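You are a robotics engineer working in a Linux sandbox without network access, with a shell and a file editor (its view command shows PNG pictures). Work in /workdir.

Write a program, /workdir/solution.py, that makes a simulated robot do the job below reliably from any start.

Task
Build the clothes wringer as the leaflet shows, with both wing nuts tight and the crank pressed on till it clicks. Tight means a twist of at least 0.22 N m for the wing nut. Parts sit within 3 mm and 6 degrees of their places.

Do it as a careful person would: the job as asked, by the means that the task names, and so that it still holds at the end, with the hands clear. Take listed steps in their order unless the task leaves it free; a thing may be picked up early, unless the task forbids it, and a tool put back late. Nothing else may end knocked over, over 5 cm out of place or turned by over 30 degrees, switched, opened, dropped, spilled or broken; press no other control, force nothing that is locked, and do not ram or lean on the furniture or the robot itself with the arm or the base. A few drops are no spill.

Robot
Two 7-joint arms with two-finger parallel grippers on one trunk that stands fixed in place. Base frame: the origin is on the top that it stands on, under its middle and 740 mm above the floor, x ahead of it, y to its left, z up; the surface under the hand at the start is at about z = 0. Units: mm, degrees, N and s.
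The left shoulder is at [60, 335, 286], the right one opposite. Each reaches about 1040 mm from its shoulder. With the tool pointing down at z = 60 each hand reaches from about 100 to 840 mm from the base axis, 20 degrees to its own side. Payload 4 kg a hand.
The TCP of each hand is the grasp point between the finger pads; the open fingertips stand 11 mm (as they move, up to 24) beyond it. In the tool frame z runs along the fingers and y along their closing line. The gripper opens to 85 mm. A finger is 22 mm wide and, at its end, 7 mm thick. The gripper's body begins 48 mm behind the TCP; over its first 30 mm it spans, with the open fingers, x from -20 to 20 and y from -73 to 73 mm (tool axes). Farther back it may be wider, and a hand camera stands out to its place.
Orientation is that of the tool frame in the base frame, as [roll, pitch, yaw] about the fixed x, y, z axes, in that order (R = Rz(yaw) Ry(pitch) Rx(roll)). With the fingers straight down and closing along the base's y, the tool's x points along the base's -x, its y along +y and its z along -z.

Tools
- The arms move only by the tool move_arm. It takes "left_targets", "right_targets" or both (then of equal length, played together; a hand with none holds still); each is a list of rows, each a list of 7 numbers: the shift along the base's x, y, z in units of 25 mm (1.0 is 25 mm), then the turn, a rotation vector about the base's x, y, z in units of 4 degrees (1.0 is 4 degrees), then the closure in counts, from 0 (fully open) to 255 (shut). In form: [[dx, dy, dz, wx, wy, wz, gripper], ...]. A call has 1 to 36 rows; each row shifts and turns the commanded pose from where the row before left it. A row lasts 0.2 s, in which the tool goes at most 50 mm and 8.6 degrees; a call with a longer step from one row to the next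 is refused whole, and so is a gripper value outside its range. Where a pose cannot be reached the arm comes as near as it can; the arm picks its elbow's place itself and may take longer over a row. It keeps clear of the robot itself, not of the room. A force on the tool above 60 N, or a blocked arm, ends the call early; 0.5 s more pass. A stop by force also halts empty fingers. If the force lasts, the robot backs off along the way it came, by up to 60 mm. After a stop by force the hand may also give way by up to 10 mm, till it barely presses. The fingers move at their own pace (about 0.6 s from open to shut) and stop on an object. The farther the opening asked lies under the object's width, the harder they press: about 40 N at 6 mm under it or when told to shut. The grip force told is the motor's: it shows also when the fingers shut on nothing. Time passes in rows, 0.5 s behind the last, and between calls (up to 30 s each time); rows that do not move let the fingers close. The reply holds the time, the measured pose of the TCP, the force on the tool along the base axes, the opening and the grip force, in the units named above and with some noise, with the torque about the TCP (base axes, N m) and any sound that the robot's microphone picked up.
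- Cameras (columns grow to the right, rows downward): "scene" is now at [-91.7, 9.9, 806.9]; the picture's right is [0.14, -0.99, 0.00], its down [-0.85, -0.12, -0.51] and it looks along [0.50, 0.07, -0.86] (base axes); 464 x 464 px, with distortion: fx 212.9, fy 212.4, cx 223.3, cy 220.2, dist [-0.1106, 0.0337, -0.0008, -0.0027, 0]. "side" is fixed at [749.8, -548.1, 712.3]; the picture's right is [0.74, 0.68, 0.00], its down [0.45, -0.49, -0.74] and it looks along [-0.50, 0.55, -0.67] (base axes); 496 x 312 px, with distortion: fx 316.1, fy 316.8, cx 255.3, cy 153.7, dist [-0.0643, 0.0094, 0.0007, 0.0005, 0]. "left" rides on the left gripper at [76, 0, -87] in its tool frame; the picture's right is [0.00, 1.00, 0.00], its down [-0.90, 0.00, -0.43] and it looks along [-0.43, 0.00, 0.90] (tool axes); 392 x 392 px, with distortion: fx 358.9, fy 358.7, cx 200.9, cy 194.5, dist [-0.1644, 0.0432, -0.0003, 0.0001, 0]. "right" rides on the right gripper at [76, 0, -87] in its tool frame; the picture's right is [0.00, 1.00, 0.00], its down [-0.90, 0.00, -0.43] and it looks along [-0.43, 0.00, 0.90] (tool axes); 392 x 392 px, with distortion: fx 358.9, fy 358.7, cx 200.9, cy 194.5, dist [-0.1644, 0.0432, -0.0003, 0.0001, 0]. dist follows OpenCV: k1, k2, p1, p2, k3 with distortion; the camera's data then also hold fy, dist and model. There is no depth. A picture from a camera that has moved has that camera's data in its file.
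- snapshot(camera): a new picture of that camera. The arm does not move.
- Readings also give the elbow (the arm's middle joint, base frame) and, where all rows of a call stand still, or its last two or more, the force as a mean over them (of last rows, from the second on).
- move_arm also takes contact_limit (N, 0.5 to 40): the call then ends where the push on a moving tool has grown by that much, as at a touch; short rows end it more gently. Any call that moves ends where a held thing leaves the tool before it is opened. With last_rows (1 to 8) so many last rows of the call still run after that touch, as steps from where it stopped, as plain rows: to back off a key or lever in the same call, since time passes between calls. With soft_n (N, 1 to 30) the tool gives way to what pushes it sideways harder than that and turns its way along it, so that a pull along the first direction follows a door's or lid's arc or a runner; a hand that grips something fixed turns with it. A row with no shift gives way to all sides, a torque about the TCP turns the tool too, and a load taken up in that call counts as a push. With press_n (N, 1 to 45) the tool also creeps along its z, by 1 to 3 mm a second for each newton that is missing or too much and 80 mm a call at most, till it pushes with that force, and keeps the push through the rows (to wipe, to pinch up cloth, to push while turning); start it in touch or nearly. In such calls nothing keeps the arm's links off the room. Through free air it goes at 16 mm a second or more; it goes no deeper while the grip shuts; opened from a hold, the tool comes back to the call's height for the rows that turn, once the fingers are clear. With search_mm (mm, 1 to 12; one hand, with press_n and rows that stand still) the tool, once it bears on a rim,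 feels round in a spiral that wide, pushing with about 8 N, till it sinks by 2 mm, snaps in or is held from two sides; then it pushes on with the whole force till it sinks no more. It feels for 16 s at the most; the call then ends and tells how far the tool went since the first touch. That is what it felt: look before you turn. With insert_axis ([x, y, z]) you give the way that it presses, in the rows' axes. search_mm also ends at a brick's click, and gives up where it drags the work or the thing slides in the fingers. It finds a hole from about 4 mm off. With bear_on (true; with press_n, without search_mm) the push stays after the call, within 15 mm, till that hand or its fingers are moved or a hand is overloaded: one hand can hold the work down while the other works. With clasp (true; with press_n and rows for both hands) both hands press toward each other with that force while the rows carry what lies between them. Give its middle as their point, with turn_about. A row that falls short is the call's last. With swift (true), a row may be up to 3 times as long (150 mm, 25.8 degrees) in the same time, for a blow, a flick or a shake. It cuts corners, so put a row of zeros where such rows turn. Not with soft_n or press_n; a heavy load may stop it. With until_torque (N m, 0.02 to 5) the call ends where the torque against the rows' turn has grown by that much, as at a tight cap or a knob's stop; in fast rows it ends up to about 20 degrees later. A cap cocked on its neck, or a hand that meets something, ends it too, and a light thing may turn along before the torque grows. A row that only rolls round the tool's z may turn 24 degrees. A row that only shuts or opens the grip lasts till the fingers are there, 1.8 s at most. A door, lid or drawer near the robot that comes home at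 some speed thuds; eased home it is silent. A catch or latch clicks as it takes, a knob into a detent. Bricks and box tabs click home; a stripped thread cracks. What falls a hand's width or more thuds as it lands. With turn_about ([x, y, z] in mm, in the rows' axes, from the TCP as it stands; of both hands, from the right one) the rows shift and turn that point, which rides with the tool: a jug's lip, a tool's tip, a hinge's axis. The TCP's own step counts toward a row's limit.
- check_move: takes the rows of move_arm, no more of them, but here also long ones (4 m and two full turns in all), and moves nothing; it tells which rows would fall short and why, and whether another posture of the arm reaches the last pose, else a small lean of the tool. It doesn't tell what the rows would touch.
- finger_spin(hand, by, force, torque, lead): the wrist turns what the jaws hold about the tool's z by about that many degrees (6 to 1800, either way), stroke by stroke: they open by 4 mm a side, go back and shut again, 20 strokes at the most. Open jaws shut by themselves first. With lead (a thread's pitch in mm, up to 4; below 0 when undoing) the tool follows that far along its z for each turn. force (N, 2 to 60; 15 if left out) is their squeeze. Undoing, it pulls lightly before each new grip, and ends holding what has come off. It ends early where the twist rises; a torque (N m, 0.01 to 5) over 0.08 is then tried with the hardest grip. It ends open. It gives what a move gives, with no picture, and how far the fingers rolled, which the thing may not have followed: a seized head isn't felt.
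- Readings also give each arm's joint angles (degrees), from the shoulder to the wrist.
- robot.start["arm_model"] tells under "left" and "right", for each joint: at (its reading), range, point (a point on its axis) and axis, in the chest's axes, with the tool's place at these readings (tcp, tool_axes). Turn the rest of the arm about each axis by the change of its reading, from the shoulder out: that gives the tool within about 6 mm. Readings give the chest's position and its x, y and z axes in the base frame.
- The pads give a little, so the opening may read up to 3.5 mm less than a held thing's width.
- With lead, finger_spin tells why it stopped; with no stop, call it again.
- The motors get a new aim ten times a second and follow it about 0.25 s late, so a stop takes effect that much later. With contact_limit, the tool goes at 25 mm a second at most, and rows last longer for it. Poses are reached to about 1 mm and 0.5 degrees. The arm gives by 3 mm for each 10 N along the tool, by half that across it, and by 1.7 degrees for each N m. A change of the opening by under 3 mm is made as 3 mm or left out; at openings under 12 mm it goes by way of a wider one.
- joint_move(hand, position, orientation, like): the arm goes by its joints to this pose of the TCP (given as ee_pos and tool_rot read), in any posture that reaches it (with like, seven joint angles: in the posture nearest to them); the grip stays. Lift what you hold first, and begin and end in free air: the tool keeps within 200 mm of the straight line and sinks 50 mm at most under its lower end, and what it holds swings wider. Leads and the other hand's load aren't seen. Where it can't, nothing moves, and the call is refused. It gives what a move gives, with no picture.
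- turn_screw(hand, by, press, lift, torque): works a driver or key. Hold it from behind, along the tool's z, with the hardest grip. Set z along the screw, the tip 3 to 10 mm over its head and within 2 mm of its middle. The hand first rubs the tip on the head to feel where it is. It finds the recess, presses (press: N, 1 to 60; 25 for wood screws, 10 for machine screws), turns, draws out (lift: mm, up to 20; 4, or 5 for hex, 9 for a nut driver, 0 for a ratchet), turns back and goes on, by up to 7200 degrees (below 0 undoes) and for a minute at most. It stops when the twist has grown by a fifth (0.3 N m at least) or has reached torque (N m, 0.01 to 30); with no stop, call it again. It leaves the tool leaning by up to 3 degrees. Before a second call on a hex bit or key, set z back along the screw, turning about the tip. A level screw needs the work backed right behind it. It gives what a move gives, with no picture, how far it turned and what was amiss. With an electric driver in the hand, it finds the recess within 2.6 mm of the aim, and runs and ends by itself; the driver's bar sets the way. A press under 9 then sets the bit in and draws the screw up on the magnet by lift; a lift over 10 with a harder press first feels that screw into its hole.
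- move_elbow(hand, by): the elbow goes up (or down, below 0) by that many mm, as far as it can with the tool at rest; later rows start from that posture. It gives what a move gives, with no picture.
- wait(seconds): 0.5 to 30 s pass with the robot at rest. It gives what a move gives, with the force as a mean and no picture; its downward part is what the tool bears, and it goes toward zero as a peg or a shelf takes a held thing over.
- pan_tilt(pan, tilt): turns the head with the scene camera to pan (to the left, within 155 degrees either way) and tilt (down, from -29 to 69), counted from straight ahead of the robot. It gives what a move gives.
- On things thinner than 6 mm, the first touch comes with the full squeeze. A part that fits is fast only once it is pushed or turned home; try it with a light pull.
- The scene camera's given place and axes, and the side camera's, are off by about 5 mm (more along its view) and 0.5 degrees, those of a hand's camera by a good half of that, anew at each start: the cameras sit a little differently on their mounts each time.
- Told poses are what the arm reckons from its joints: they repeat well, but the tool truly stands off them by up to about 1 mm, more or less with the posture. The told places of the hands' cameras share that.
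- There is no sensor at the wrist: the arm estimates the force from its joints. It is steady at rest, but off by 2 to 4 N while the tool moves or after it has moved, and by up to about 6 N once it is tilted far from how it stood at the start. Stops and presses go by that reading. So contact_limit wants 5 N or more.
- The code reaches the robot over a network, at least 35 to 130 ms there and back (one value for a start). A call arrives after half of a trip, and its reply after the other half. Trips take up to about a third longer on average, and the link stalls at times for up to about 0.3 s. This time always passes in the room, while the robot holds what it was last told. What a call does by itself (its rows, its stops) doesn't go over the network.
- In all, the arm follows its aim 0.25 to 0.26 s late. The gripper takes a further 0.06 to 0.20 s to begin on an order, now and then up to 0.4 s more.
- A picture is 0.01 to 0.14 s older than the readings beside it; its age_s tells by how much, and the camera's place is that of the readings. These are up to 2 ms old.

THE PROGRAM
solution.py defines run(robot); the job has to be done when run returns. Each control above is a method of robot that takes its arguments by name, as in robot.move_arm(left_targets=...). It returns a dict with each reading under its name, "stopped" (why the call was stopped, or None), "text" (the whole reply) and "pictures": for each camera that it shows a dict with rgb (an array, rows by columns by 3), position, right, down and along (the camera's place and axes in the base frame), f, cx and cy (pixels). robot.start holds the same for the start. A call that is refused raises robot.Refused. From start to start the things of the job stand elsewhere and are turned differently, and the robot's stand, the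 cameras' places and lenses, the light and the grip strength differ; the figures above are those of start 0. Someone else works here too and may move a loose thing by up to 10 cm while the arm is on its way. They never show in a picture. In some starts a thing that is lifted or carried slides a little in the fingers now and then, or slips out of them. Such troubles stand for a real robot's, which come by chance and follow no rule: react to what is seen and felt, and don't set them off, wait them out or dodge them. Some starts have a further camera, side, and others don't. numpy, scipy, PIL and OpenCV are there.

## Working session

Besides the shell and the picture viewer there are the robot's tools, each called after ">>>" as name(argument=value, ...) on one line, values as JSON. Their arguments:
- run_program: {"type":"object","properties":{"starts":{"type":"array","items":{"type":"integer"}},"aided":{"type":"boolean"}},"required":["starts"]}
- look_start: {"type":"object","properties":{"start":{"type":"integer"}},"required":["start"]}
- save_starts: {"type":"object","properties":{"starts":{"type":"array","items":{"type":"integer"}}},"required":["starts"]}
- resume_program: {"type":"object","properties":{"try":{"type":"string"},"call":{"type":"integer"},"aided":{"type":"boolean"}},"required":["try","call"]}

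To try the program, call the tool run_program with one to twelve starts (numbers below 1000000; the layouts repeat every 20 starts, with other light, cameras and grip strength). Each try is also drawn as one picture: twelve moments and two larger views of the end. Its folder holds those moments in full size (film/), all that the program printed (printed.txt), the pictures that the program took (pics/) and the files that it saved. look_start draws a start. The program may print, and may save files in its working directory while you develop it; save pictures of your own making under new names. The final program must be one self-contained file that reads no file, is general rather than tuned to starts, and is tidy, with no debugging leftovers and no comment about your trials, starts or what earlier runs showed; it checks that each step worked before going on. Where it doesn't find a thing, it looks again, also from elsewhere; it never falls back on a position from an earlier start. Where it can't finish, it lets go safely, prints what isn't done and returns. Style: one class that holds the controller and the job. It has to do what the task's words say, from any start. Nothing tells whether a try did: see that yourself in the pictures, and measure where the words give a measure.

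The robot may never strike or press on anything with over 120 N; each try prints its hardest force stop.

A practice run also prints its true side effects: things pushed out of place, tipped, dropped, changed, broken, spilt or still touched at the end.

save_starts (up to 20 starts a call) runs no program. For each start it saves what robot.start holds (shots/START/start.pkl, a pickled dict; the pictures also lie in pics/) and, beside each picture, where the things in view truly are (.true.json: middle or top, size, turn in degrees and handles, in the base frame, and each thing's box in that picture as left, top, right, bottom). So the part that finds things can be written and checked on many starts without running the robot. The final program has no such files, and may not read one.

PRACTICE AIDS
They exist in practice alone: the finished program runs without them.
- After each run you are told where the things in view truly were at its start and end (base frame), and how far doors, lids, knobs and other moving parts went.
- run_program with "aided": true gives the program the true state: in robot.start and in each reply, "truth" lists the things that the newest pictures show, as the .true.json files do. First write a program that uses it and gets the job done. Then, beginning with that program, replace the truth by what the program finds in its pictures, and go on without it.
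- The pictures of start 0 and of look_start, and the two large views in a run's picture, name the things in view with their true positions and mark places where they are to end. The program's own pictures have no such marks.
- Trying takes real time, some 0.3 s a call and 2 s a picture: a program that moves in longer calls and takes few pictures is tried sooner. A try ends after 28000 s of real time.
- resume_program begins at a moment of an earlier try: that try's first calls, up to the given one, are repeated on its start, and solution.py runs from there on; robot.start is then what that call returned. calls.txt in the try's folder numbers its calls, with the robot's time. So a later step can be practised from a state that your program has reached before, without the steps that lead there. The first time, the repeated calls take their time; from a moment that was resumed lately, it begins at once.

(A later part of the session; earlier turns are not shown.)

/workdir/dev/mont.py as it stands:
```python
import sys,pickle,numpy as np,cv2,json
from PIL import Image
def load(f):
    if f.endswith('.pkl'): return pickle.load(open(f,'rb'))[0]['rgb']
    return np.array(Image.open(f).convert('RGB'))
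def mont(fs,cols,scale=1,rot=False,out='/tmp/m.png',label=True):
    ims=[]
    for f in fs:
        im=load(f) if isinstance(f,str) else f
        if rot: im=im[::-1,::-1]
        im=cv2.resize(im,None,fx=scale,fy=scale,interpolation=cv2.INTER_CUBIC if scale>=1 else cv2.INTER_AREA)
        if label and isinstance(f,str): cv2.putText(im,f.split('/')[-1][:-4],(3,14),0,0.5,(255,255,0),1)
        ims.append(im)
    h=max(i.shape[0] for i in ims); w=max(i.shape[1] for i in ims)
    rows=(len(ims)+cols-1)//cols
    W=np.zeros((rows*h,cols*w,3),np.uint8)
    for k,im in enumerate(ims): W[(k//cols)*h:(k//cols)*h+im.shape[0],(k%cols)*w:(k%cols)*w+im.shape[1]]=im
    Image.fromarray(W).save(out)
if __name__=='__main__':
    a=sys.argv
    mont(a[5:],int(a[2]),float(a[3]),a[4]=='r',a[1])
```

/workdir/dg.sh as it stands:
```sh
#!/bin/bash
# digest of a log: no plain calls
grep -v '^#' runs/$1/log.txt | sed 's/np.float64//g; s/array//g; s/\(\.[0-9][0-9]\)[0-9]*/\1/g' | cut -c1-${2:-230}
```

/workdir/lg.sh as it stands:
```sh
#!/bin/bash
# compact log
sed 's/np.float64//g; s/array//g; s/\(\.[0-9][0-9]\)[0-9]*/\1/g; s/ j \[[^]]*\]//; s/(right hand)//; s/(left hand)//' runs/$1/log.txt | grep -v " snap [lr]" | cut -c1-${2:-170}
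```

View /workdir/runs/035_start206/film.png

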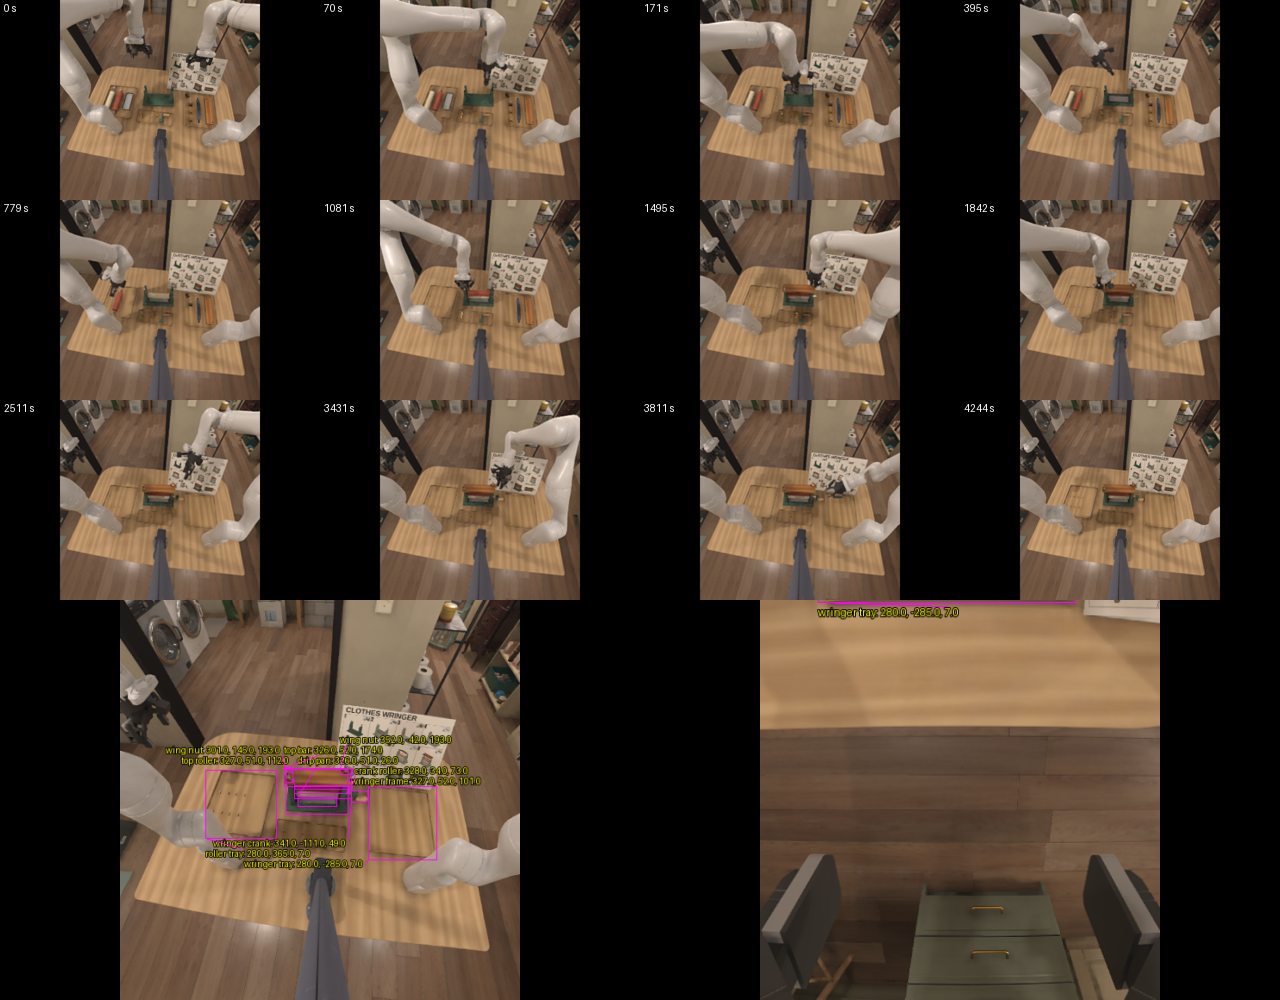

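```bash
cd /workdir; for s in 200 201 202 203 205 206 208 209 210 212 213 217; do echo == $s; ./dg.sh 035_start$s 190 | sed -n '/KEEP drip/,/KEEP bearing/p' | grep  "^SEATED\|POKE\|FRAME\|TROUBLE\|^held\|^plan\|^inspect\|SLID" | head -16; done
```

```text
== 200
inspect drip pan [280.07 293.35 4.12] 180 [0. -0. 1.] False [0.85 0.89 1408. ] TRUE [280.0, 293.0, 15.0] y0.0 t0 d[0.06 0.35 -0.12]
plan drip pan 0.74 left 0.0 ((0.08), 0) 0 lean [0.24 10.11 -0. ] [-0.71 -9.97 0. ] w 58 0 176
held [0.12 0.06 0.18 -0.17 -0.25 0.42] seen [0.45 0.35 -1.99 -0.17 -1.05 0.3 ] 0.37 0.59 TRUE [280.0, 293.0, 15.0] y0.0 t0 d[-0.16 0.16 1.01]
POKE drip pan [0. 0.] -0.94
SEATED drip pan 3 True 0.5 [0.39 0.28 -0.17 0.4 0.05 0.31] [0.86 0.91] TRUE [386.0, 101.0, 26.0] y176.0 t0 d[0.62 -0.64 0.14]
== 201
inspect drip pan [281.31 342.33 3.48] 180 [-0.01 0.01 1. ] False [0.78 0.9 1407. ] TRUE [280.0, 343.0, 15.0] y0.0 t0 d[1.31 -0.66 0.53]
plan drip pan 1.02 left 0.0 ((0.08), 0) 0 lean [-0.67 9.7 0. ] [-9.81 -1.95 0. ] w 58 0 101
TROUBLE drip pan it is no longer where it was
SEATED drip pan 3 False 7.0 [0.82 -2.42 -6.47 -3.34 -1.04 1.2 ] [0.23 0.02] TRUE [339.0, 350.0, 15.0] y0.0 t0 d[-211.28 60.06 2.46]
inspect drip pan [338.94 351.04 4.21] 0 [-0.01 -0. 1. ] False [0.78 0.89 1412. ] TRUE [339.0, 350.0, 15.0] y0.0 t0 d[0.06 -1.04 -0.21]
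plan drip pan 0.73 left 0.03 ((0.01), 0) 0 lean [-0.14 0.38 0. ] [0. -0. 0.] w 58 180 101
held [-0.23 -0.6 0.36 -0.08 -0.13 -0.05] seen [-0.3 -0.34 -1.02 -0.14 1.29 0.16] 0.51 0.53 TRUE [339.0, 350.0, 15.0] y0.0 t0 d[0.67 -0.21 -0.46]
POKE drip pan [0. 0.] 2.11
SEATED drip pan 3 True 3.7 [1.95 -0.19 3.16 -0.79 -3.13 0.21] [0.81 0.93] TRUE [328.0, 131.0, 29.0] y-79.0 t2 d[-0.36 0.29 -0.15]
TROUBLE drip pan it does not sit in its place
SEATED drip pan 3 True 3.6 [2.25 -0.08 2.75 -0.07 -2.36 -0.15] [0.77 0.92] TRUE [328.0, 131.0, 29.0] y-79.0 t2 d[-0.69 -0.28 0.48]
inspect drip pan [328.15 130.43 18.06] 101 [-0.04 0. 1. ] True [0.74 0.92 1414. ] TRUE [328.0, 131.0, 29.0] y-79.0 t2 d[0.59 0.03 -0.04]
plan drip pan 0.48 right 0.17 ((0.08), 0) 0 lean [7.81 1.62 -0. ] [9.81 1.96 -0. ] w 58 -79 -79
held [2.04 -0.37 0.33 1.35 -0.56 0.26] seen [2.13 -0.3 0.32 1.42 -0.78 0.2 ] 0.65 0.65 TRUE [329.0, 131.0, 29.0] y-79.0 t2 d[0.37 -1.35 -1.03]
POKE drip pan [0. 0.] 1.45
SEATED drip pan 3 True 0.9 [0.15 0.86 0.32 0.17 0.11 -0.07] [0.84 0.9 ] TRUE [328.0, 132.0, 26.0] y-79.0 t0 d[0.21 0.74 -0.4 ]
== 202
inspect drip pan [330.63 293.03 4.77] 180 [-0.01 0. 1. ] False [0.79 0.9 1408. ] TRUE [330.0, 293.0, 15.0] y0.0 t0 d[0.64 0.02 -0.76]
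plan drip pan 0.66 left 0.0 ((0.08), 0) 0 lean [-0.16 9.24 0. ] [-9.78 -2.08 0. ] w 58 0 102
held [0.08 0.78 0.71 0.29 -0.15 0.09] seen [-0.26 0.62 -0.23 0.3 -1.23 0.28] 0.6 0.62 TRUE [330.0, 294.0, 15.0] y0.0 t0 d[1.57 0.6 -0.75]
POKE drip pan [0. 0.] 0.75
SEATED drip pan 3 True 1.1 [-0.21 -0.98 0.39 1.76 -0.38 -0.1 ] [0.89 0.91] TRUE [395.0, 77.0, 26.0] y102.0 t0 d[-0.52 -0.17 -0.32]
== 203
inspect drip pan [281.12 292.84 3.65] 0 [-0. 0. 1.] False [0.81 0.9 1409. ] TRUE [280.0, 293.0, 15.0] y0.0 t0 d[-1.12 0.17 0.35]
plan drip pan 0.73 left 0.0 ((0.08), 0) 0 lean [0.26 10.1 -0. ] [-9.91 1.3 0. ] w 58 0 83
held [-0.25 -0.1 0.73 -0.16 0.06 0.1 ] seen [0.27 0.18 -2.86 -0.23 -1.3 0.4 ] 0.48 0.69 TRUE [280.0, 292.0, 15.0] y0.0 t0 d[-1.3 0.17 1.1 ]
POKE drip pan [0. 0.] -1.11
SEATED drip pan 3 True 1.6 [-1.61 -0.29 -0.14 -0.1 0.11 -0.26] [0.84 0.92] TRUE [344.0, 40.0, 26.0] y82.0 t0 d[0.13 -0.31 0.05]
== 205
inspect drip pan [279.95 341.99 4.02] 180 [0. 0.02 1. ] False [0.82 0.87 1403. ] TRUE [280.0, 343.0, 15.0] y0.0 t0 d[-0.05 -1.01 -0. ]
plan drip pan 0.96 left 0.0 ((0.08), 0) 0 lean [-1.18 10.26 0. ] [-9.99 0.36 0. ] w 58 0 88
held [-0.24 -0.27 -1.01 -0.06 0.08 -0.16] seen [-0.31 0.04 -2.5 0.1 0.07 0.03] 0.45 0.67 TRUE [280.0, 343.0, 15.0] y0.0 t0 d[-0.86 -0.81 -1.66]
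POKE drip pan [0. 0.] 1.88
SEATED drip pan 3 True 0.4 [0.36 -0.17 0.1 -0.91 -0.51 -0.04] [0.85 0.86] TRUE [349.0, 118.0, 26.0] y88.0 t0 d[-1.14 0.42 0.15]
== 206
inspect drip pan [279.97 292.14 4.3 ] 180 [-0. 0. 1.] False [0.83 0.89 1408. ] TRUE [280.0, 293.0, 15.0] y0.0 t0 d[-0.03 -0.86 -0.3 ]
plan drip pan 0.75 left 0.0 ((0.08), 0) 0 lean [0.04 9.92 -0. ] [-9.97 -0.73 0. ] w 58 0 94
held [0.17 -0.09 0.84 -0.29 -0.09 0.09] seen [0.3 0.4 -2.02 -0.26 -0.44 0.26] 0.53 0.63 TRUE [280.0, 293.0, 15.0] y0.0 t0 d[1.34 0.81 1.22]
POKE drip pan [0. 0.] 0.73
SEATED drip pan 3 True 4.4 [2.76 0.04 3.43 -1.04 -2.13 -0.39] [0.88 0.92] TRUE [327.0, 50.0, 29.0] y94.0 t2 d[-1.06 0.56 -0.19]
TROUBLE drip pan it does not sit in its place
SEATED drip pan 3 True 4.1 [2.45 -0.32 3.25 -2.23 -2.6 -0.33] [0.87 0.92] TRUE [327.0, 50.0, 29.0] y94.0 t2 d[-1.16 0.78 -0.3 ]
inspect drip pan [327.06 48.9 18.37] 94 [-0.05 -0. 1. ] True [0.81 0.9 1400. ] TRUE [327.0, 50.0, 29.0] y94.0 t2 d[1.11 -0.01 -0.32]
plan drip pan 0.5 left 0.04 ((0.12), 0) 0 lean [-2.68 -0.34 0. ] [0. -0. 0.] w 58 94 94
held [-0.28 0. 0.78 -0.72 -0.4 -0.44] seen [-0.16 -0. 0.75 -0.74 -0.46 -0.44] 0.5 0.49 TRUE [327.0, 49.0, 29.0] y94.0 t2 d[0.69 -2.12 0.45]
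watch SLID 3.9 0.42 0.59 TRUE [257.0, 46.0, 272.0] y94.0 t3 d[1.58 -1.29 -2.07]
POKE drip pan [0. 0.] 1.3
SEATED drip pan 3 True 1.1 [0.54 -0.97 -0.15 -1.99 -0.05 -0.81] [0.85 0.92] TRUE [326.0, 51.0, 26.0] y94.0 t0 d[-0.08 0.62 0.35]
== 208
inspect drip pan [280.09 242.54 4.33] -180 [-0. 0.01 1. ] False [0.85 0.9 1410. ] TRUE [280.0, 243.0, 15.0] y0.0 t0 d[0.09 -0.47 -0.33]
plan drip pan 0.47 right 0.0 ((0.08), 0) 0 lean [-0.42 -10.07 0. ] [9.91 1.33 -0. ] w 58 -180 -82
held [2.5 -0.2 -0.36 -0.01 -0.07 0.15] seen [2.24 -0.23 -3.04 -0.06 -1.56 -0.19] 0.4 0.55 TRUE [280.0, 243.0, 15.0] y0.0 t0 d[0.13 0.76 1.05]
watch SLID 4.54 0.43 0.65 TRUE [261.0, -15.0, 270.0] y98.0 t1 d[1.88 0.81 1.63]
POKE drip pan [0. 0.] 1.83
SEATED drip pan 3 True 3.8 [-2.47 -0.07 2.92 0.59 1.85 0.04] [0.85 0.91] TRUE [332.0, -6.0, 29.0] y98.0 t2 d[0.29 -1.65 0.3 ]
TROUBLE drip pan it does not sit in its place
SEATED drip pan 3 True 4.1 [-2.21 -0.3 3.44 0.48 2.46 0.06] [0.79 0.92] TRUE [332.0, -6.0, 29.0] y98.0 t2 d[0.48 -1.21 -0.63]
inspect drip pan [330.77 -6.39 18.52] 98 [-0.04 -0. 1. ] True [0.79 0.91 1413. ] TRUE [332.0, -6.0, 29.0] y98.0 t2 d[0.25 -1.27 -0.51]
plan drip pan 0.37 right 0.15 ((0.08), 0) 0 lean [7.55 1.02 -0. ] [9.91 1.33 -0. ] w 58 -82 -82
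held [2.95 0.92 0.77 1.74 -0.57 0.09] seen [3. 0.94 0.96 1.81 -0.57 0.08] 0.57 0.58 TRUE [331.0, -6.0, 29.0] y98.0 t2 d[-0.08 -1.48 0.43]
watch SLID 2.3 0.36 0.5 TRUE [330.0, -6.0, 39.0] y97.0 t3 d[-0.81 -0.53 -0.85]
POKE drip pan [0. 0.] 2.05
SEATED drip pan 3 True 1.3 [-0.71 1. 0.5 0.33 -0.08 -0.01] [0.83 0.91] TRUE [330.0, -6.0, 26.0] y98.0 t0 d[-0.79 -0.51 -0.56]
== 209
inspect drip pan [279.27 192.34 4.1 ] 0 [-0. -0. 1.] False [0.85 0.87 1407. ] TRUE [280.0, 193.0, 15.0] y0.0 t0 d[0.73 0.66 -0.09]
plan drip pan 1.01 right 0.65 ((0.08), 0) 0 lean [-0.14 -10. 0. ] [9.86 1.68 -0. ] w 58 180 -80
held [1.5 1.59 1.9 -0.2 0.17 0.08] seen [-0.02 1.08 1.73 -0.01 0.64 -0.32] 0.49 0.48 TRUE [280.0, 195.0, 15.0] y0.0 t0 d[-0.38 0.78 0.04]
watch SLID 2.97 0.34 0.55 TRUE [248.0, -72.0, 270.0] y100.0 t0 d[-1.94 -0.97 -2.51]
POKE drip pan [0. 0.] 2.11
SEATED drip pan 3 True 2.1 [1.61 -1.18 0.54 -0.45 -0.27 0.02] [0.82 0.9 ] TRUE [318.0, -62.0, 26.0] y100.0 t0 d[0.88 1.2 -0.62]
== 210
inspect drip pan [279.78 194.03 26.67] 180 [-0. -0.09 -1. ] True [0.91 0.86 1088. ] TRUE [280.0, 193.0, 15.0] y0.0 t0 d[-0.21 1.02 22.68]
plan drip pan None 0
plan drip pan None 152
plan drip pan None 404
TROUBLE drip pan no hand can get at it
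SEATED drip pan 3 False 9.7 [2.39 -2.73 -8.99 -3.16 0.08 0.14] [0.32 0.07] TRUE [280.0, 193.0, 15.0] y0.0 t0 d[-201.01 -37.91 -4.54]
inspect drip pan [279.42 193.47 4.67] 0 [-0. -0.01 1. ] False [0.79 0.86 1411. ] TRUE [280.0, 193.0, 15.0] y0.0 t0 d[0.58 -0.46 -0.68]
plan drip pan 0.63 right 0.28 ((0.08), 0) 0 lean [-0.62 -9.8 0. ] [10. 0.16 -0. ] w 58 -180 -89
held [0.03 -0.33 0.71 0.24 0.18 -1.11] seen [-0.76 -0.31 -1.06 0.14 -1.07 -1.11] 0.47 0.5 TRUE [280.0, 193.0, 15.0] y0.0 t0 d[-1.34 -2.34 -0.4 ]
POKE drip pan [0. 0.] 0.2
SEATED drip pan 3 True 1.2 [0.07 0.89 0.75 0.1 -0.6 -0.34] [0.78 0.9 ] TRUE [325.0, -6.0, 26.0] y91.0 t0 d[0.59 0.13 -1. ]
== 212
inspect drip pan [330.39 292.92 4.14] -180 [0. -0. 1.] False [0.84 0.91 1410. ] TRUE [330.0, 293.0, 15.0] y0.0 t0 d[0.39 -0.08 -0.14]
plan drip pan 0.65 left 0.0 ((0.08), 0) 0 lean [0.23 10.21 -0. ] [2.32 -9.73 0. ] w 58 0 -167
held [0.26 -0.03 -0.07 0.07 -0.01 -0.05] seen [0.49 0.35 -2.51 0.05 -0.76 0.11] 0.49 0.64 TRUE [331.0, 293.0, 15.0] y0.0 t0 d[0.89 0.01 1.15]
watch SLID 1.6 0.39 0.66 TRUE [409.0, 188.0, 273.0] y-167.0 t0 d[-0.03 -0.38 1.23]
POKE drip pan [0. 0.] 1.95
SEATED drip pan 3 True 4.1 [1.63 -1.33 3.52 -0.08 -2.43 -0.44] [0.86 0.92] TRUE [425.0, 119.0, 30.0] y-167.0 t3 d[-1.06 0.52 0.37]
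TROUBLE drip pan it does not sit in its place
SEATED drip pan 3 True 4.4 [1.52 -1.62 3.79 -0.76 -1.74 -0.38] [0.78 0.94] TRUE [425.0, 119.0, 30.0] y-167.0 t3 d[-0.88 0.46 0.03]
inspect drip pan [425.93 118.65 18.79] -167 [-0.03 0. 1. ] True [0.82 0.92 1346. ] TRUE [425.0, 119.0, 30.0] y-167.0 t3 d[0.81 -0.55 0.24]
plan drip pan 0.43 left 0.06 ((0.01), 0) 0 lean [0.21 -1.9 0. ] [0. -0. 0.] w 58 -167 -167
held [1.23 -0.93 0.46 -1.16 -1.39 0.21] seen [0.7 -0.94 -0.73 -1.19 0.34 0.04] 0.52 0.57 TRUE [425.0, 118.0, 30.0] y-167.0 t3 d[2.72 -0.37 1.3 ]
POKE drip pan [0. 0.] -0.27
SEATED drip pan 3 True 1.6 [-1.19 -1.06 -0.04 0.11 0.05 0.23] [0.81 0.94] TRUE [423.0, 118.0, 26.0] y-166.0 t0 d[-0.41 -0.1 0.05]
== 213
inspect drip pan [330.11 342.63 4.13] 180 [0.01 0. 1. ] False [0.89 0.89 1410. ] TRUE [330.0, 343.0, 15.0] y0.0 t0 d[0.11 -0.37 -0.14]
plan drip pan 0.79 left 0.0 ((0.01), 0) 0 lean [-0.02 0.5 0. ] [0. -0. 0.] w 58 180 80
held [-0.62 -0.74 -0.86 0.05 0.1 0.49] seen [-1.11 -0.68 -2.55 -0.04 2.2 0.46] 0.47 0.46 TRUE [330.0, 342.0, 15.0] y0.0 t0 d[-2.06 -0.19 1.13]
POKE drip pan [0. 0.] 1.37
SEATED drip pan 3 True 3.9 [2.51 -0.55 2.88 0.06 -2.61 0.56] [0.9 0.91] TRUE [396.0, 103.0, 29.0] y-99.0 t2 d[-0.43 0.83 0.22]
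TROUBLE drip pan it does not sit in its place
SEATED drip pan 3 True 3.7 [2.44 -1.24 2.54 -1.92 -2.54 0.39] [0.82 0.91] TRUE [396.0, 103.0, 29.0] y-99.0 t2 d[-0.57 1.35 0.34]
plan drip pan 0.47 left 0.1 ((0.01), 0) 0 lean [-2.19 2.32 0. ] [0. -0. 0.] w 58 81 80
inspect drip pan [395.23 102.62 18.45] 81 [-0.03 -0.01 1. ] True [0.81 0.9 1403. ] TRUE [396.0, 103.0, 29.0] y-99.0 t2 d[0.51 -0.69 -0.44]
plan drip pan 0.38 left 0.08 ((0.08), 0) 0 lean [8.19 -1.95 0. ] [-9.85 1.7 0. ] w 58 -99 80
held [0.18 0.03 0.51 0.23 0.03 -0.02] seen [0.6 -0.25 -0.63 0.26 -0.87 0.22] 0.56 0.62 TRUE [396.0, 103.0, 29.0] y-100.0 t2 d[1.48 0.18 1.44]
watch SLID 1.92 0.46 0.66 TRUE [327.0, 115.0, 272.0] y80.0 t1 d[1.09 1.15 -0.05]
POKE drip pan [0. 0.] -0.33
SEATED drip pan 3 True 1.5 [1.16 0.34 -0.84 -2.27 0.19 -0.24] [0.86 0.91] TRUE [398.0, 104.0, 26.0] y80.0 t0 d[-0.81 1.75 0.8 ]
== 217
inspect drip pan [329.93 191.51 4.84] 0 [0. -0.03 1. ] False [0.84 0.9 1403. ] TRUE [330.0, 193.0, 15.0] y0.0 t0 d[0.06 1.51 -0.8 ]
plan drip pan 0.39 right 0.0 ((0.08), 0) 0 lean [-1.56 -10.17 0. ] [9.96 0.89 -0. ] w 58 180 -85
held [0.54 0.55 0.56 0.13 -0.1 -0.11] seen [0.29 0.35 -0.07 -0. 0.44 -0.18] 0.53 0.56 TRUE [330.0, 192.0, 15.0] y0.0 t0 d[-0.54 0.3 -1.61]
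watch SLID 1.94 0.37 0.56 TRUE [297.0, -49.0, 269.0] y95.0 t0 d[-0.05 -0.68 -0.62]
POKE drip pan [0. 0.] 0.62
SEATED drip pan 3 True 1.1 [-1.05 -0.09 0.35 -0.11 -0.01 -0.09] [0.82 0.83] TRUE [368.0, -42.0, 26.0] y95.0 t0 d[-0.42 -0.96 -0.24]
```

```bash
cd /workdir; for s in 209 210 205; do echo == $s; ./dg.sh 035_start$s 200 | sed '/KEEP crank [0-9]/q' | grep -B7 -A9 "TROUBLE [twpb]" | grep -v "^frame\|^guide\|^watch\|^found\|^--" | head -60; done
```

```text
== 209
POKE pressure block [0. 0.] 0.1
SEATED pressure block 3 True 1.7 [-0.52 0.36 1.59 -1.53 -0.5 0.95] [0.78 0.7 ] TRUE [335.0, -153.0, 132.0] y-80.0 t0 d[0.93 1.14 -1.18]
==== KEEP pressure block 380
inspect pressure block NONE TRUE [254.0, -311.0, 18.0] y92.0 t0 d[-15.24 65.46 0.96]
TROUBLE pressure block it is not where it seemed to be
unsure ['top bar'] [('top bar', [280.0, -451.0, 12.0], 0.0, 0)]
SEATED pressure block 3 False 6.1 [2.91 5.29 -1.13 -0.2 -2.22 1.05] [0.32 0.18] TRUE [335.0, -153.0, 132.0] y-80.0 t0 d[186.81 -7.53 -5.54]
inspect pressure block [253.18 -310.58 20.01] -88 [-0.01 -0. 1. ] False [0.77 0.78 607. ] TRUE [254.0, -311.0, 18.0] y92.0 t0 d[0.46 0.8 -2.01]
POKE leaf spring [0. 0.] -0.66
SEATED leaf spring 3 True 1.3 [-0.37 0.4 -1.2 2.37 0.9 0.13] [0.86 0.92] TRUE [319.0, -59.0, 154.0] y100.0 t0 d[0.29 0.83 0.58]
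==== KEEP top bar 538
inspect top bar NONE TRUE [280.0, -451.0, 12.0] y0.0 t0 d[-15.88 -640.96 1.04]
TROUBLE top bar it is not where it seemed to be
unsure ['top bar'] [('top bar', [280.0, -451.0, 12.0], 0.0, 0)]
SEATED top bar 3 False 10.5 [2.25 4. -9.49 2.31 -1.84 0.26] [0.36 0.08] TRUE [280.0, -451.0, 12.0] y0.0 t0 d[371.15 -114.46 -159.94]
TROUBLE top bar it is not to be seen
unsure [] []
SEATED top bar 3 False 11.7 [8.51 7.16 -3.66 -4.35 -1.78 -0.32] [0.4 0.1] TRUE [280.0, -451.0, 12.0] y0.0 t0 d[365.66 -95.13 -177.61]
inspect top bar [279.25 -449.83 4.57] -180 [0. 0. 1.] False [0.83 0.79 956. ] TRUE [280.0, -451.0, 12.0] y0.0 t0 d[-0.74 1.16 -0.58]
plan top bar 0.4 right 0.02 ((0.00), 0) 0 lean [-0.28 10.1 0. ] [-9.86 -1.68 0. ] w 58 -180 -80
near [0.08 -0.03 -0.15] [279.33 -449.86 4.42] [-0. -0. 90.] 0.99 TRUE [280.0, -451.0, 12.0] y0.0 t0 d[-0.67 1.14 -0.42]
TWIST 17 0.72 0.0
==== KEEP wing nut 830
inspect wing nut [146.14 -58.88 13.53] 179 [0.32 0.95 -0.04] True [0.74 0.81 484. ] TRUE [147.0, -47.0, 13.0] y177.0 t90 d[-0.41 -0.41 0.42]
plan wing nut None 0
plan wing nut 2.56 right 1.66 ((0.05), 8) 0.50 lean [-2.56 0.52 0. ] [37.21 40.62 -0. ] w 12 180 -119
near [-0.49 0.31 0.21] [145.65 -58.58 13.74] [18.66 71.03 -3.31] 0.88 TRUE [147.0, -47.0, 13.0] y177.0 t90 d[-0.94 -0.46 0.15]
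near [-0.04 -0. 0.02] [145.61 -58.58 13.76] [19.53 70.2 -3.14] 0.91 TRUE [147.0, -47.0, 13.0] y177.0 t90 d[-1. -0.45 0.15]
TROUBLE wing nut the fingers missed it
unsure [] []
SEATED wing nut 3 False 8.0 [0.32 -0.74 -13.99 0.83 -0.25 44.92] [0.19 0.02] TRUE [352.0, -151.0, 193.0] y-93.0 t0 d[161.08 -108.71 5.28]
inspect wing nut [143.63 -61.96 14.29] 178 [0.31 0.95 -0.09] True [0.74 0.87 489. ] TRUE [145.0, -50.0, 13.0] y177.0 t90 d[-1.11 -0.95 0.59]
plan wing nut None 0
plan wing nut 3.82 right 1.08 ((0.00), 8) 0.50 lean [-19.83 17.79 0. ] [37.46 6.37 -0. ] w 40 -89 -80
near [-0.05 0.44 0.12] [143.58 -61.51 14.41] [18.72 71.17 -1.97] 0.81 TRUE [145.0, -50.0, 13.0] y177.0 t90 d[-1.23 -1.07 0.1 ]
near [-0.32 -0.81 -0.87] [143.26 -62.33 13.54] [19.07 70.85 -1.64] 0.81 TRUE [145.0, -50.0, 13.0] y177.0 t90 d[-1.22 -0.12 0.89]
TROUBLE wing nut the fingers missed it
unsure [] []
SEATED wing nut 3 False 3.3 [0.77 0.64 -9.11 -0.32 0.18 49.52] [0.15 0.02] TRUE [352.0, -151.0, 193.0] y-93.0 t0 d[150.39 -121.8 0.81]
inspect wing nut [145.75 -67.94 13.21] 179 [0.32 0.95 0.02] True [0.74 0.85 483. ] TRUE [146.0, -57.0, 13.0] y180.0 t90 d[-0.32 -0.11 -0.56]
plan wing nut None 0
plan wing nut 3.6 left 0.83 ((0.00), 8) 0.50 lean [-14.09 18.45 0. ] [-24.16 29.33 0. ] w 40 92 -141
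near [0.39 0.07 0.07] [146.14 -67.87 13.29] [18.42 71.56 -0.93] 0.99 TRUE [146.0, -57.0, 13.0] y180.0 t90 d[0.03 -0.33 -0.63]
near [-0.05 0.07 -0.11] [146.09 -67.8 13.17] [17.98 72.01 -0.59] 0.84 TRUE [146.0, -57.0, 13.0] y180.0 t90 d[0.03 -0.2 -0.7 ]
== 210
POKE leaf spring [0. 0.] -0.0
SEATED leaf spring 3 True 1.2 [-1.14 -0.09 0.44 1.66 -0.44 -0.11] [0.83 0.91] TRUE [324.0, -5.0, 154.0] y91.0 t1 d[1.45 -0.41 -0.9 ]
==== KEEP top bar 550
inspect top bar NONE TRUE [282.0, -458.0, 12.0] y0.0 t0 d[-38.83 -651.21 0.78]
TROUBLE top bar it is not where it seemed to be
unsure ['top bar'] [('top bar', [282.0, -458.0, 12.0], 0.0, 0)]
SEATED top bar 3 False 5.6 [2.94 2.28 -4.24 4.14 -1.25 -1.78] [0.3 0.07] TRUE [282.0, -458.0, 12.0] y0.0 t0 d[447.37 -47.06 -164.15]
TROUBLE top bar it is not to be seen
unsure [] []
SEATED top bar 3 False 13.2 [2.95 -1.09 -12.79 0.48 -1.26 0.1 ] [0.46 0.07] TRUE [282.0, -458.0, 12.0] y0.0 t0 d[445.47 -47.88 -158.65]
inspect top bar [281.69 -457.35 4.53] 180 [0. 0.01 1. ] False [0.81 0.77 956. ] TRUE [282.0, -458.0, 12.0] y0.0 t0 d[-0.31 0.64 -0.54]
plan top bar 0.41 right 0.02 ((0.00), 0) 0 lean [-0.38 10.09 0. ] [-10. -0.16 0. ] w 58 180 -89
near [1.11 0.49 -0.32] [282.8 -456.87 4.21] [-0.01 -0. 89.99] 0.99 TRUE [282.0, -458.0, 12.0] y0.0 t0 d[0.8 1.13 -0.21]
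== 205
POKE bearing block [1. 0.] 69.45
POKE bearing block [-1. 0.] -0.65
SEATED bearing block 3 True 0.4 [-0.14 -0.29 -0.28 -1.27 -0.54 0.76] [0.94 0.76] TRUE [345.0, 23.0, 56.0] y-92.0 t0 d[-0.73 -0.14 0.79]
==== KEEP bearing block 167
inspect bearing block NONE TRUE [232.0, -183.0, 15.0] y-95.0 t0 d[26.79 47.54 1.01]
TROUBLE bearing block it is not where it seemed to be
```

```bash
cd /workdir; ./dg.sh 035_start205 200 | sed -n '/KEEP crank [0-9]/,$p' | awk '/SEATED/{n++} n<3' | grep -v "^found" | cut -c1-150 | head -100 | awk 'NR<24 || NR>68'; ./lg.sh 035_start205 150 | sed -n '/KEEP crank [0-9]/,$p' | grep -B3 "^POKE" | grep "^#" | head -24
```

```text
==== KEEP crank 950
inspect crank [168.67 64.98 15.84] -88 [0.1 0.99 0.12] True [0.89 0.9 846. ] TRUE [193.0, 31.0, 17.0] y2.0 t85 d[-0.07 1.07 1.01]
plan crank 1.31 right 0.07 ((0.76), 0) 0 lean [-6.13 6.57 0. ] [1.23 33.98 -0. ] w 9 2 -2
near [-0.09 0.31 0.09] [168.58 65.29 15.92] [5.65 81.49 6.34] 0.88 TRUE [193.0, 31.0, 17.0] y2.0 t85 d[0.23 0.97 0.9 ]
near [-0.09 0.09 -0.38] [168.49 65.38 15.54] [5.22 82.41 5.5 ] 0.79 TRUE [193.0, 31.0, 17.0] y2.0 t85 d[0.35 1.36 0.84]
held [-0.05 -0.3 -0.27 -0.03 0.2 0.68] seen [0.01 -0.3 -0.46 -0.04 0.37 0.66] 0.87 0.87 TRUE [193.0, 32.0, 17.0] y2.0 t85 d[0.02 1.38 0.93]
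watch 0.42 0.76 0.78 TRUE [291.0, -72.0, 275.0] y-1.0 t90 d[0.09 -12.76 -2.98]
frame [0.01 -0.9 -0. -0. 0. 0.02] [(0.85)]
guide [0.01 -0.9 -0. -0. 0. 0.02]
watch 0.22 0.78 0.76 TRUE [360.0, -75.0, 59.0] y-1.0 t90 d[0.15 -13.31 -3.27]
frame [0.38 -0.89 -0.14 0. 0. 0. ] [(0.86), (0.51)]
guide [-0.09 -1.6 -0.1 0. 0. 0. ]
POKE crank [0. 0.] 15.89
watch 0.21 0.79 0.78 TRUE [359.0, -73.0, 60.0] y-1.0 t90 d[0.4 -13.21 -3.54]
frame [0.26 -0.89 -0.18 0. 0. 0.01] [(0.85), (0.43)]
guide [0.74 -1.82 -0.19 0. 0. 0.01]
POKE crank [0. 0.] 14.37
watch 0.24 0.77 0.77 TRUE [359.0, -74.0, 59.0] y-1.0 t91 d[0.15 -13.42 -3.57]
frame [0.43 -0.89 -0.17 0. 0. 0. ] [(0.86), (0.49)]
guide [1. -1.64 -0.19 0. 0. 0. ]
POKE crank [1. 0.] 14.04
watch 0.23 0.82 0.83 TRUE [359.0, -74.0, 60.0] y-1.0 t91 d[0.14 -13.91 -3.58]
frame [0.4 -0.89 -0.18 0. 0. 0. ] [(0.86), (0.52)]
POKE crank [3. 0.] 14.32
watch 0.24 0.78 0.79 TRUE [359.0, -72.0, 64.0] y-1.0 t91 d[0.42 -13.99 -3.18]
frame [0.34 -0.89 -0.15 0. 0. -0. ] [(0.86), (0.48)]
guide [0.05 -1.52 -0.14 0. 0. -0. ]
POKE crank [-3. 0.] 13.57
TROUBLE crank it does not go in
aside [167.5 64.59 15.78 62.03 -70.94 -68.76] [-5.04 3.15 0. ]
watch 0.28 0.8 0.85 TRUE [189.0, 29.0, 48.0] y-2.0 t85 d[-0.01 2.6 1.11]
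unsure [] []
SEATED crank 3 False 12.1 [-10.05 5.94 -3.05 -13.02 2.81 0.07] [0.13 0.22] TRUE [190.0, 30.0, 17.0] y-2.0 t85 d[-57.81 -168.46 -96.17]
inspect crank [166.96 65.17 15.91] -91 [0.08 0.99 0.1 ] True [0.9 0.9 841. ] TRUE [190.0, 30.0, 17.0] y-2.0 t85 d[-0.57 1.15 -0.14]
plan crank 1.99 right 0.06 ((0.76), 0) 0 lean [-4.26 6.06 0. ] [1.23 33.98 -0. ] w 9 -2 -2
near [-0.47 0.04 0.12] [166.48 65.21 16.03] [5.06 82.48 5.55] 0.9 TRUE [190.0, 30.0, 17.0] y-2.0 t85 d[-0.54 1.09 -0.63]
near [0.16 0.15 0.4 ] [166.64 65.36 16.43] [5.1 81.89 6.29] 0.83 TRUE [190.0, 30.0, 17.0] y-2.0 t85 d[-0.42 0.67 -0.51]
held [0.15 -0.36 -0.46 -0.2 0.01 0.18] seen [0.05 -0.34 -0.07 -0.19 -0.36 0.25] 0.87 0.9 TRUE [190.0, 30.0, 17.0] y-2.0 t85 d[-0.31 0.63 -0.24]
watch 0.26 0.75 0.73 TRUE [291.0, -72.0, 274.0] y-2.0 t90 d[-0.8 -13.2 -4.49]
frame [0.08 -0.6 -0.01 -0. 0. -0.01] [(0.81)]
guide [0.08 -0.6 -0.01 -0. 0. -0.01]
watch 0.14 0.84 0.82 TRUE [361.0, -75.0, 58.0] y-2.0 t90 d[-0.17 -13.33 -4.83]
frame [0.41 -0.56 -0.15 -0. 0. -0.02] [(0.8), (0.45)]
guide [0.06 -1.59 -0.14 -0. 0. -0.02]
POKE crank [0. 0.] 13.88
watch 0.12 0.81 0.81 TRUE [358.0, -71.0, 60.0] y-2.0 t90 d[-0.28 -13.57 -3.94]
frame [0.15 -0.52 -0.12 -0. 0. -0. ] [(0.8), (0.46)]
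guide [-0.52 -1.63 -0.1 -0. 0. -0. ]
POKE crank [0. 0.] 14.33
watch 0.11 0.8 0.78 TRUE [359.0, -70.0, 59.0] y-2.0 t90 d[-0.42 -13.32 -5.03]
frame [0.25 -0.49 -0.16 -0. 0. 0. ] [(0.79), (0.56)]
guide [0.35 0.91 -0.2 -0. 0. 0. ]
POKE crank [1. 0.] -3.37
SEATED crank 3 True 3.6 [-3.34 -0.61 1.06 56.29 0.04 -1.4 ] [0.82 0.95] TRUE [362.0, -43.0, 59.0] y-2.0 t90 d[-0.46 -14.73 -4.74]
#990 t2026/2928 4 r [371.7 -57.2 74. ] [179.5 -33.7 178.7] F [3.6 -1. -1.4] T [0.21 0.29 -0.22] o 8.9 28.9
#991 t2029/2933 22 r {'contact_limit': 9} [372.1 -48.7 74.2] [179.9 -33.9 179. ] F [2.7 -3. -4.4] T [0.42 0.54 -0.36] o 9.2 28.5 stopped in row 11 : t
#994 t2032/2938 3 r [371.3 -55.6 74.8] [179.3 -34.1 178.4] F [2.9 -1.5 -1.3] T [0.25 0.38 -0.37] o 8.9 28.4
#995 t2035/2944 21 r {'contact_limit': 9} [371.4 -48.3 74.8] [179.6 -34. 178.6] F [3.5 -3.5 -1.6] T [0.41 0.45 -0.38] o 8.9 29.0 stopped in row 11 : t
#998 t2039/2949 4 r [371.1 -56.3 76.7] [179.4 -33.5 178.7] F [3.3 -3. -3.1] T [0.46 0.51 -0.44] o 8.9 29.1
#999 t2042/2954 21 r {'contact_limit': 9} [371.5 -48.1 76.9] [179.7 -33.7 178.8] F [2.8 -4.6 -3. ] T [0.62 0.45 -0.35] o 8.9 29.2 stopped in row 11 : 
#1002 t2045/2960 4 r [371.7 -55.7 72.6] [179.4 -33.8 178.7] F [2.6 -1.7 0. ] T [0.41 0.24 -0.29] o 8.9 28.7
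#1003 t2048/2965 21 r {'contact_limit': 9} [371.1 -48. 72.6] [179.6 -34. 178.9] F [-0.2 -4.1 -0.7] T [0.56 0.07 -0.44] o 9.2 29.5 stopped in row 11 : 
#1006 t2052/2971 4 r [372.6 -55.8 75. ] [179.4 -33.5 178.5] F [2.8 -1.5 -3.1] T [0.34 0.57 -0.29] o 8.9 28.3
#1007 t2054/2976 21 r {'contact_limit': 9} [372.5 -47.7 74.5] [179.2 -33.7 178.9] F [3.2 -1.4 -3.4] T [0.38 0.7 -0.26] o 8.9 28.6 stopped in row 12 : 
#1010 t2058/2982 4 r [370. -55.9 74.9] [179.5 -33.6 178.7] F [3.6 -3.4 -2.9] T [0.52 0.63 -0.53] o 8.9 28.9
#1011 t2061/2986 21 r {'contact_limit': 9} [370.4 -47.4 75.3] [179.8 -33.8 178.9] F [2.9 -5.4 -3.9] T [0.54 0.61 -0.63] o 8.9 28.7 stopped in row 10 :
#1014 t2065/2992 4 r [371.5 -56. 78.9] [179.8 -33.8 178.4] F [2.1 -1.6 -2.9] T [0.34 0.48 -0.41] o 8.9 28.8
#1015 t2068/2998 21 r {'contact_limit': 9} [371.8 -47.3 78.2] [179.7 -34.1 178.8] F [1.2 -1.8 -2.4] T [0.21 0.28 -0.36] o 8.9 28.7 stopped in row 13 :
#1018 t2072/3004 5 r [370.8 -55.4 72. ] [179.5 -33.6 178.5] F [1.9 -1.7 -1.7] T [0.18 0.36 -0.28] o 8.9 29.1
#1019 t2075/3010 21 r {'contact_limit': 9} [372.3 -47.4 71.7] [179.8 -33.8 178.6] F [2.9 -2. -1.7] T [0.21 0.51 -0.29] o 9.2 28.8 stopped in row 12 : 
#1022 t2078/3016 5 r [372.1 -55.3 77.2] [179.3 -33.6 178.6] F [2.4 -1.9 -3.8] T [0.46 0.61 -0.36] o 8.9 29.0
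#1023 t2081/3021 21 r {'contact_limit': 9} [373.1 -47.4 76.7] [179.5 -33.8 178.8] F [1.8 -4.9 -0.8] T [0.58 0.24 -0.5 ] o 8.9 28.8 stopped in row 11 :
#1026 t2085/3027 4 r [370.3 -55.3 73.3] [179.6 -33.8 178.8] F [2.6 -2.2 -1.7] T [0.3 0.48 -0.21] o 8.9 28.4
#1027 t2088/3033 21 r {'contact_limit': 9} [371.1 -47.2 73.5] [179.5 -33.8 178.8] F [3.6 -4.2 -2.1] T [0.43 0.68 -0.49] o 9.2 28.3 stopped in row 12 :
#1030 t2092/3039 4 r [369.5 -55.4 76.1] [179.6 -33.8 178.8] F [2.7 -3.6 -2.7] T [0.54 0.4 -0.4 ] o 8.9 29.2
#1031 t2095/3045 21 r {'contact_limit': 9} [370.5 -46.9 76.3] [179.9 -33.9 178.6] F [2.3 -3.5 -2.3] T [0.39 0.37 -0.35] o 9.2 28.5 stopped in row 12 :
#1034 t2099/3051 5 r [372.7 -55.1 73.2] [179.3 -33.7 178.6] F [1.8 -2.9 -2.3] T [0.46 0.53 -0.46] o 8.9 28.2
#1035 t2102/3057 21 r {'contact_limit': 9} [372.7 -47.3 73. ] [179.3 -33.7 178.7] F [2.2 -2.9 -3.4] T [0.2 0.49 -0.38] o 9.2 28.9 stopped in row 12 : 
```

```bash
cd /workdir; ls runs/035_start205/*aim.jpg | sort -V | tail -22 | tr '\n' ' '; ls runs/035_start210/*survey*.jpg | sort -V | head -5;  python3 dev/mont.py /tmp/m.png 3 0.55 n $(ls runs/035_start210/*survey*.jpg | sort -V | head -5)
```

```text
runs/035_start205/o869_aim.jpg runs/035_start205/o985_aim.jpg runs/035_start205/o989_aim.jpg runs/035_start205/o993_aim.jpg runs/035_start205/o997_aim.jpg runs/035_start205/o1001_aim.jpg runs/035_start205/o1005_aim.jpg runs/035_start205/o1009_aim.jpg runs/035_start205/o1013_aim.jpg runs/035_start205/o1017_aim.jpg runs/035_start205/o1021_aim.jpg runs/035_start205/o1025_aim.jpg runs/035_start205/o1029_aim.jpg runs/035_start205/o1033_aim.jpg runs/035_start205/o1037_aim.jpg runs/035_start205/o1041_aim.jpg runs/035_start205/o1045_aim.jpg runs/035_start205/o1049_aim.jpg runs/035_start205/o1143_aim.jpg runs/035_start205/o1147_aim.jpg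 runs/035_start205/o1151_aim.jpg runs/035_start205/o1155_aim.jpg runs/035_start210/o058_survey0.jpg
runs/035_start210/o058_survey1.jpg
runs/035_start210/o058_survey2.jpg
runs/035_start210/o058_survey3.jpg
runs/035_start210/o058_survey4.jpg
```

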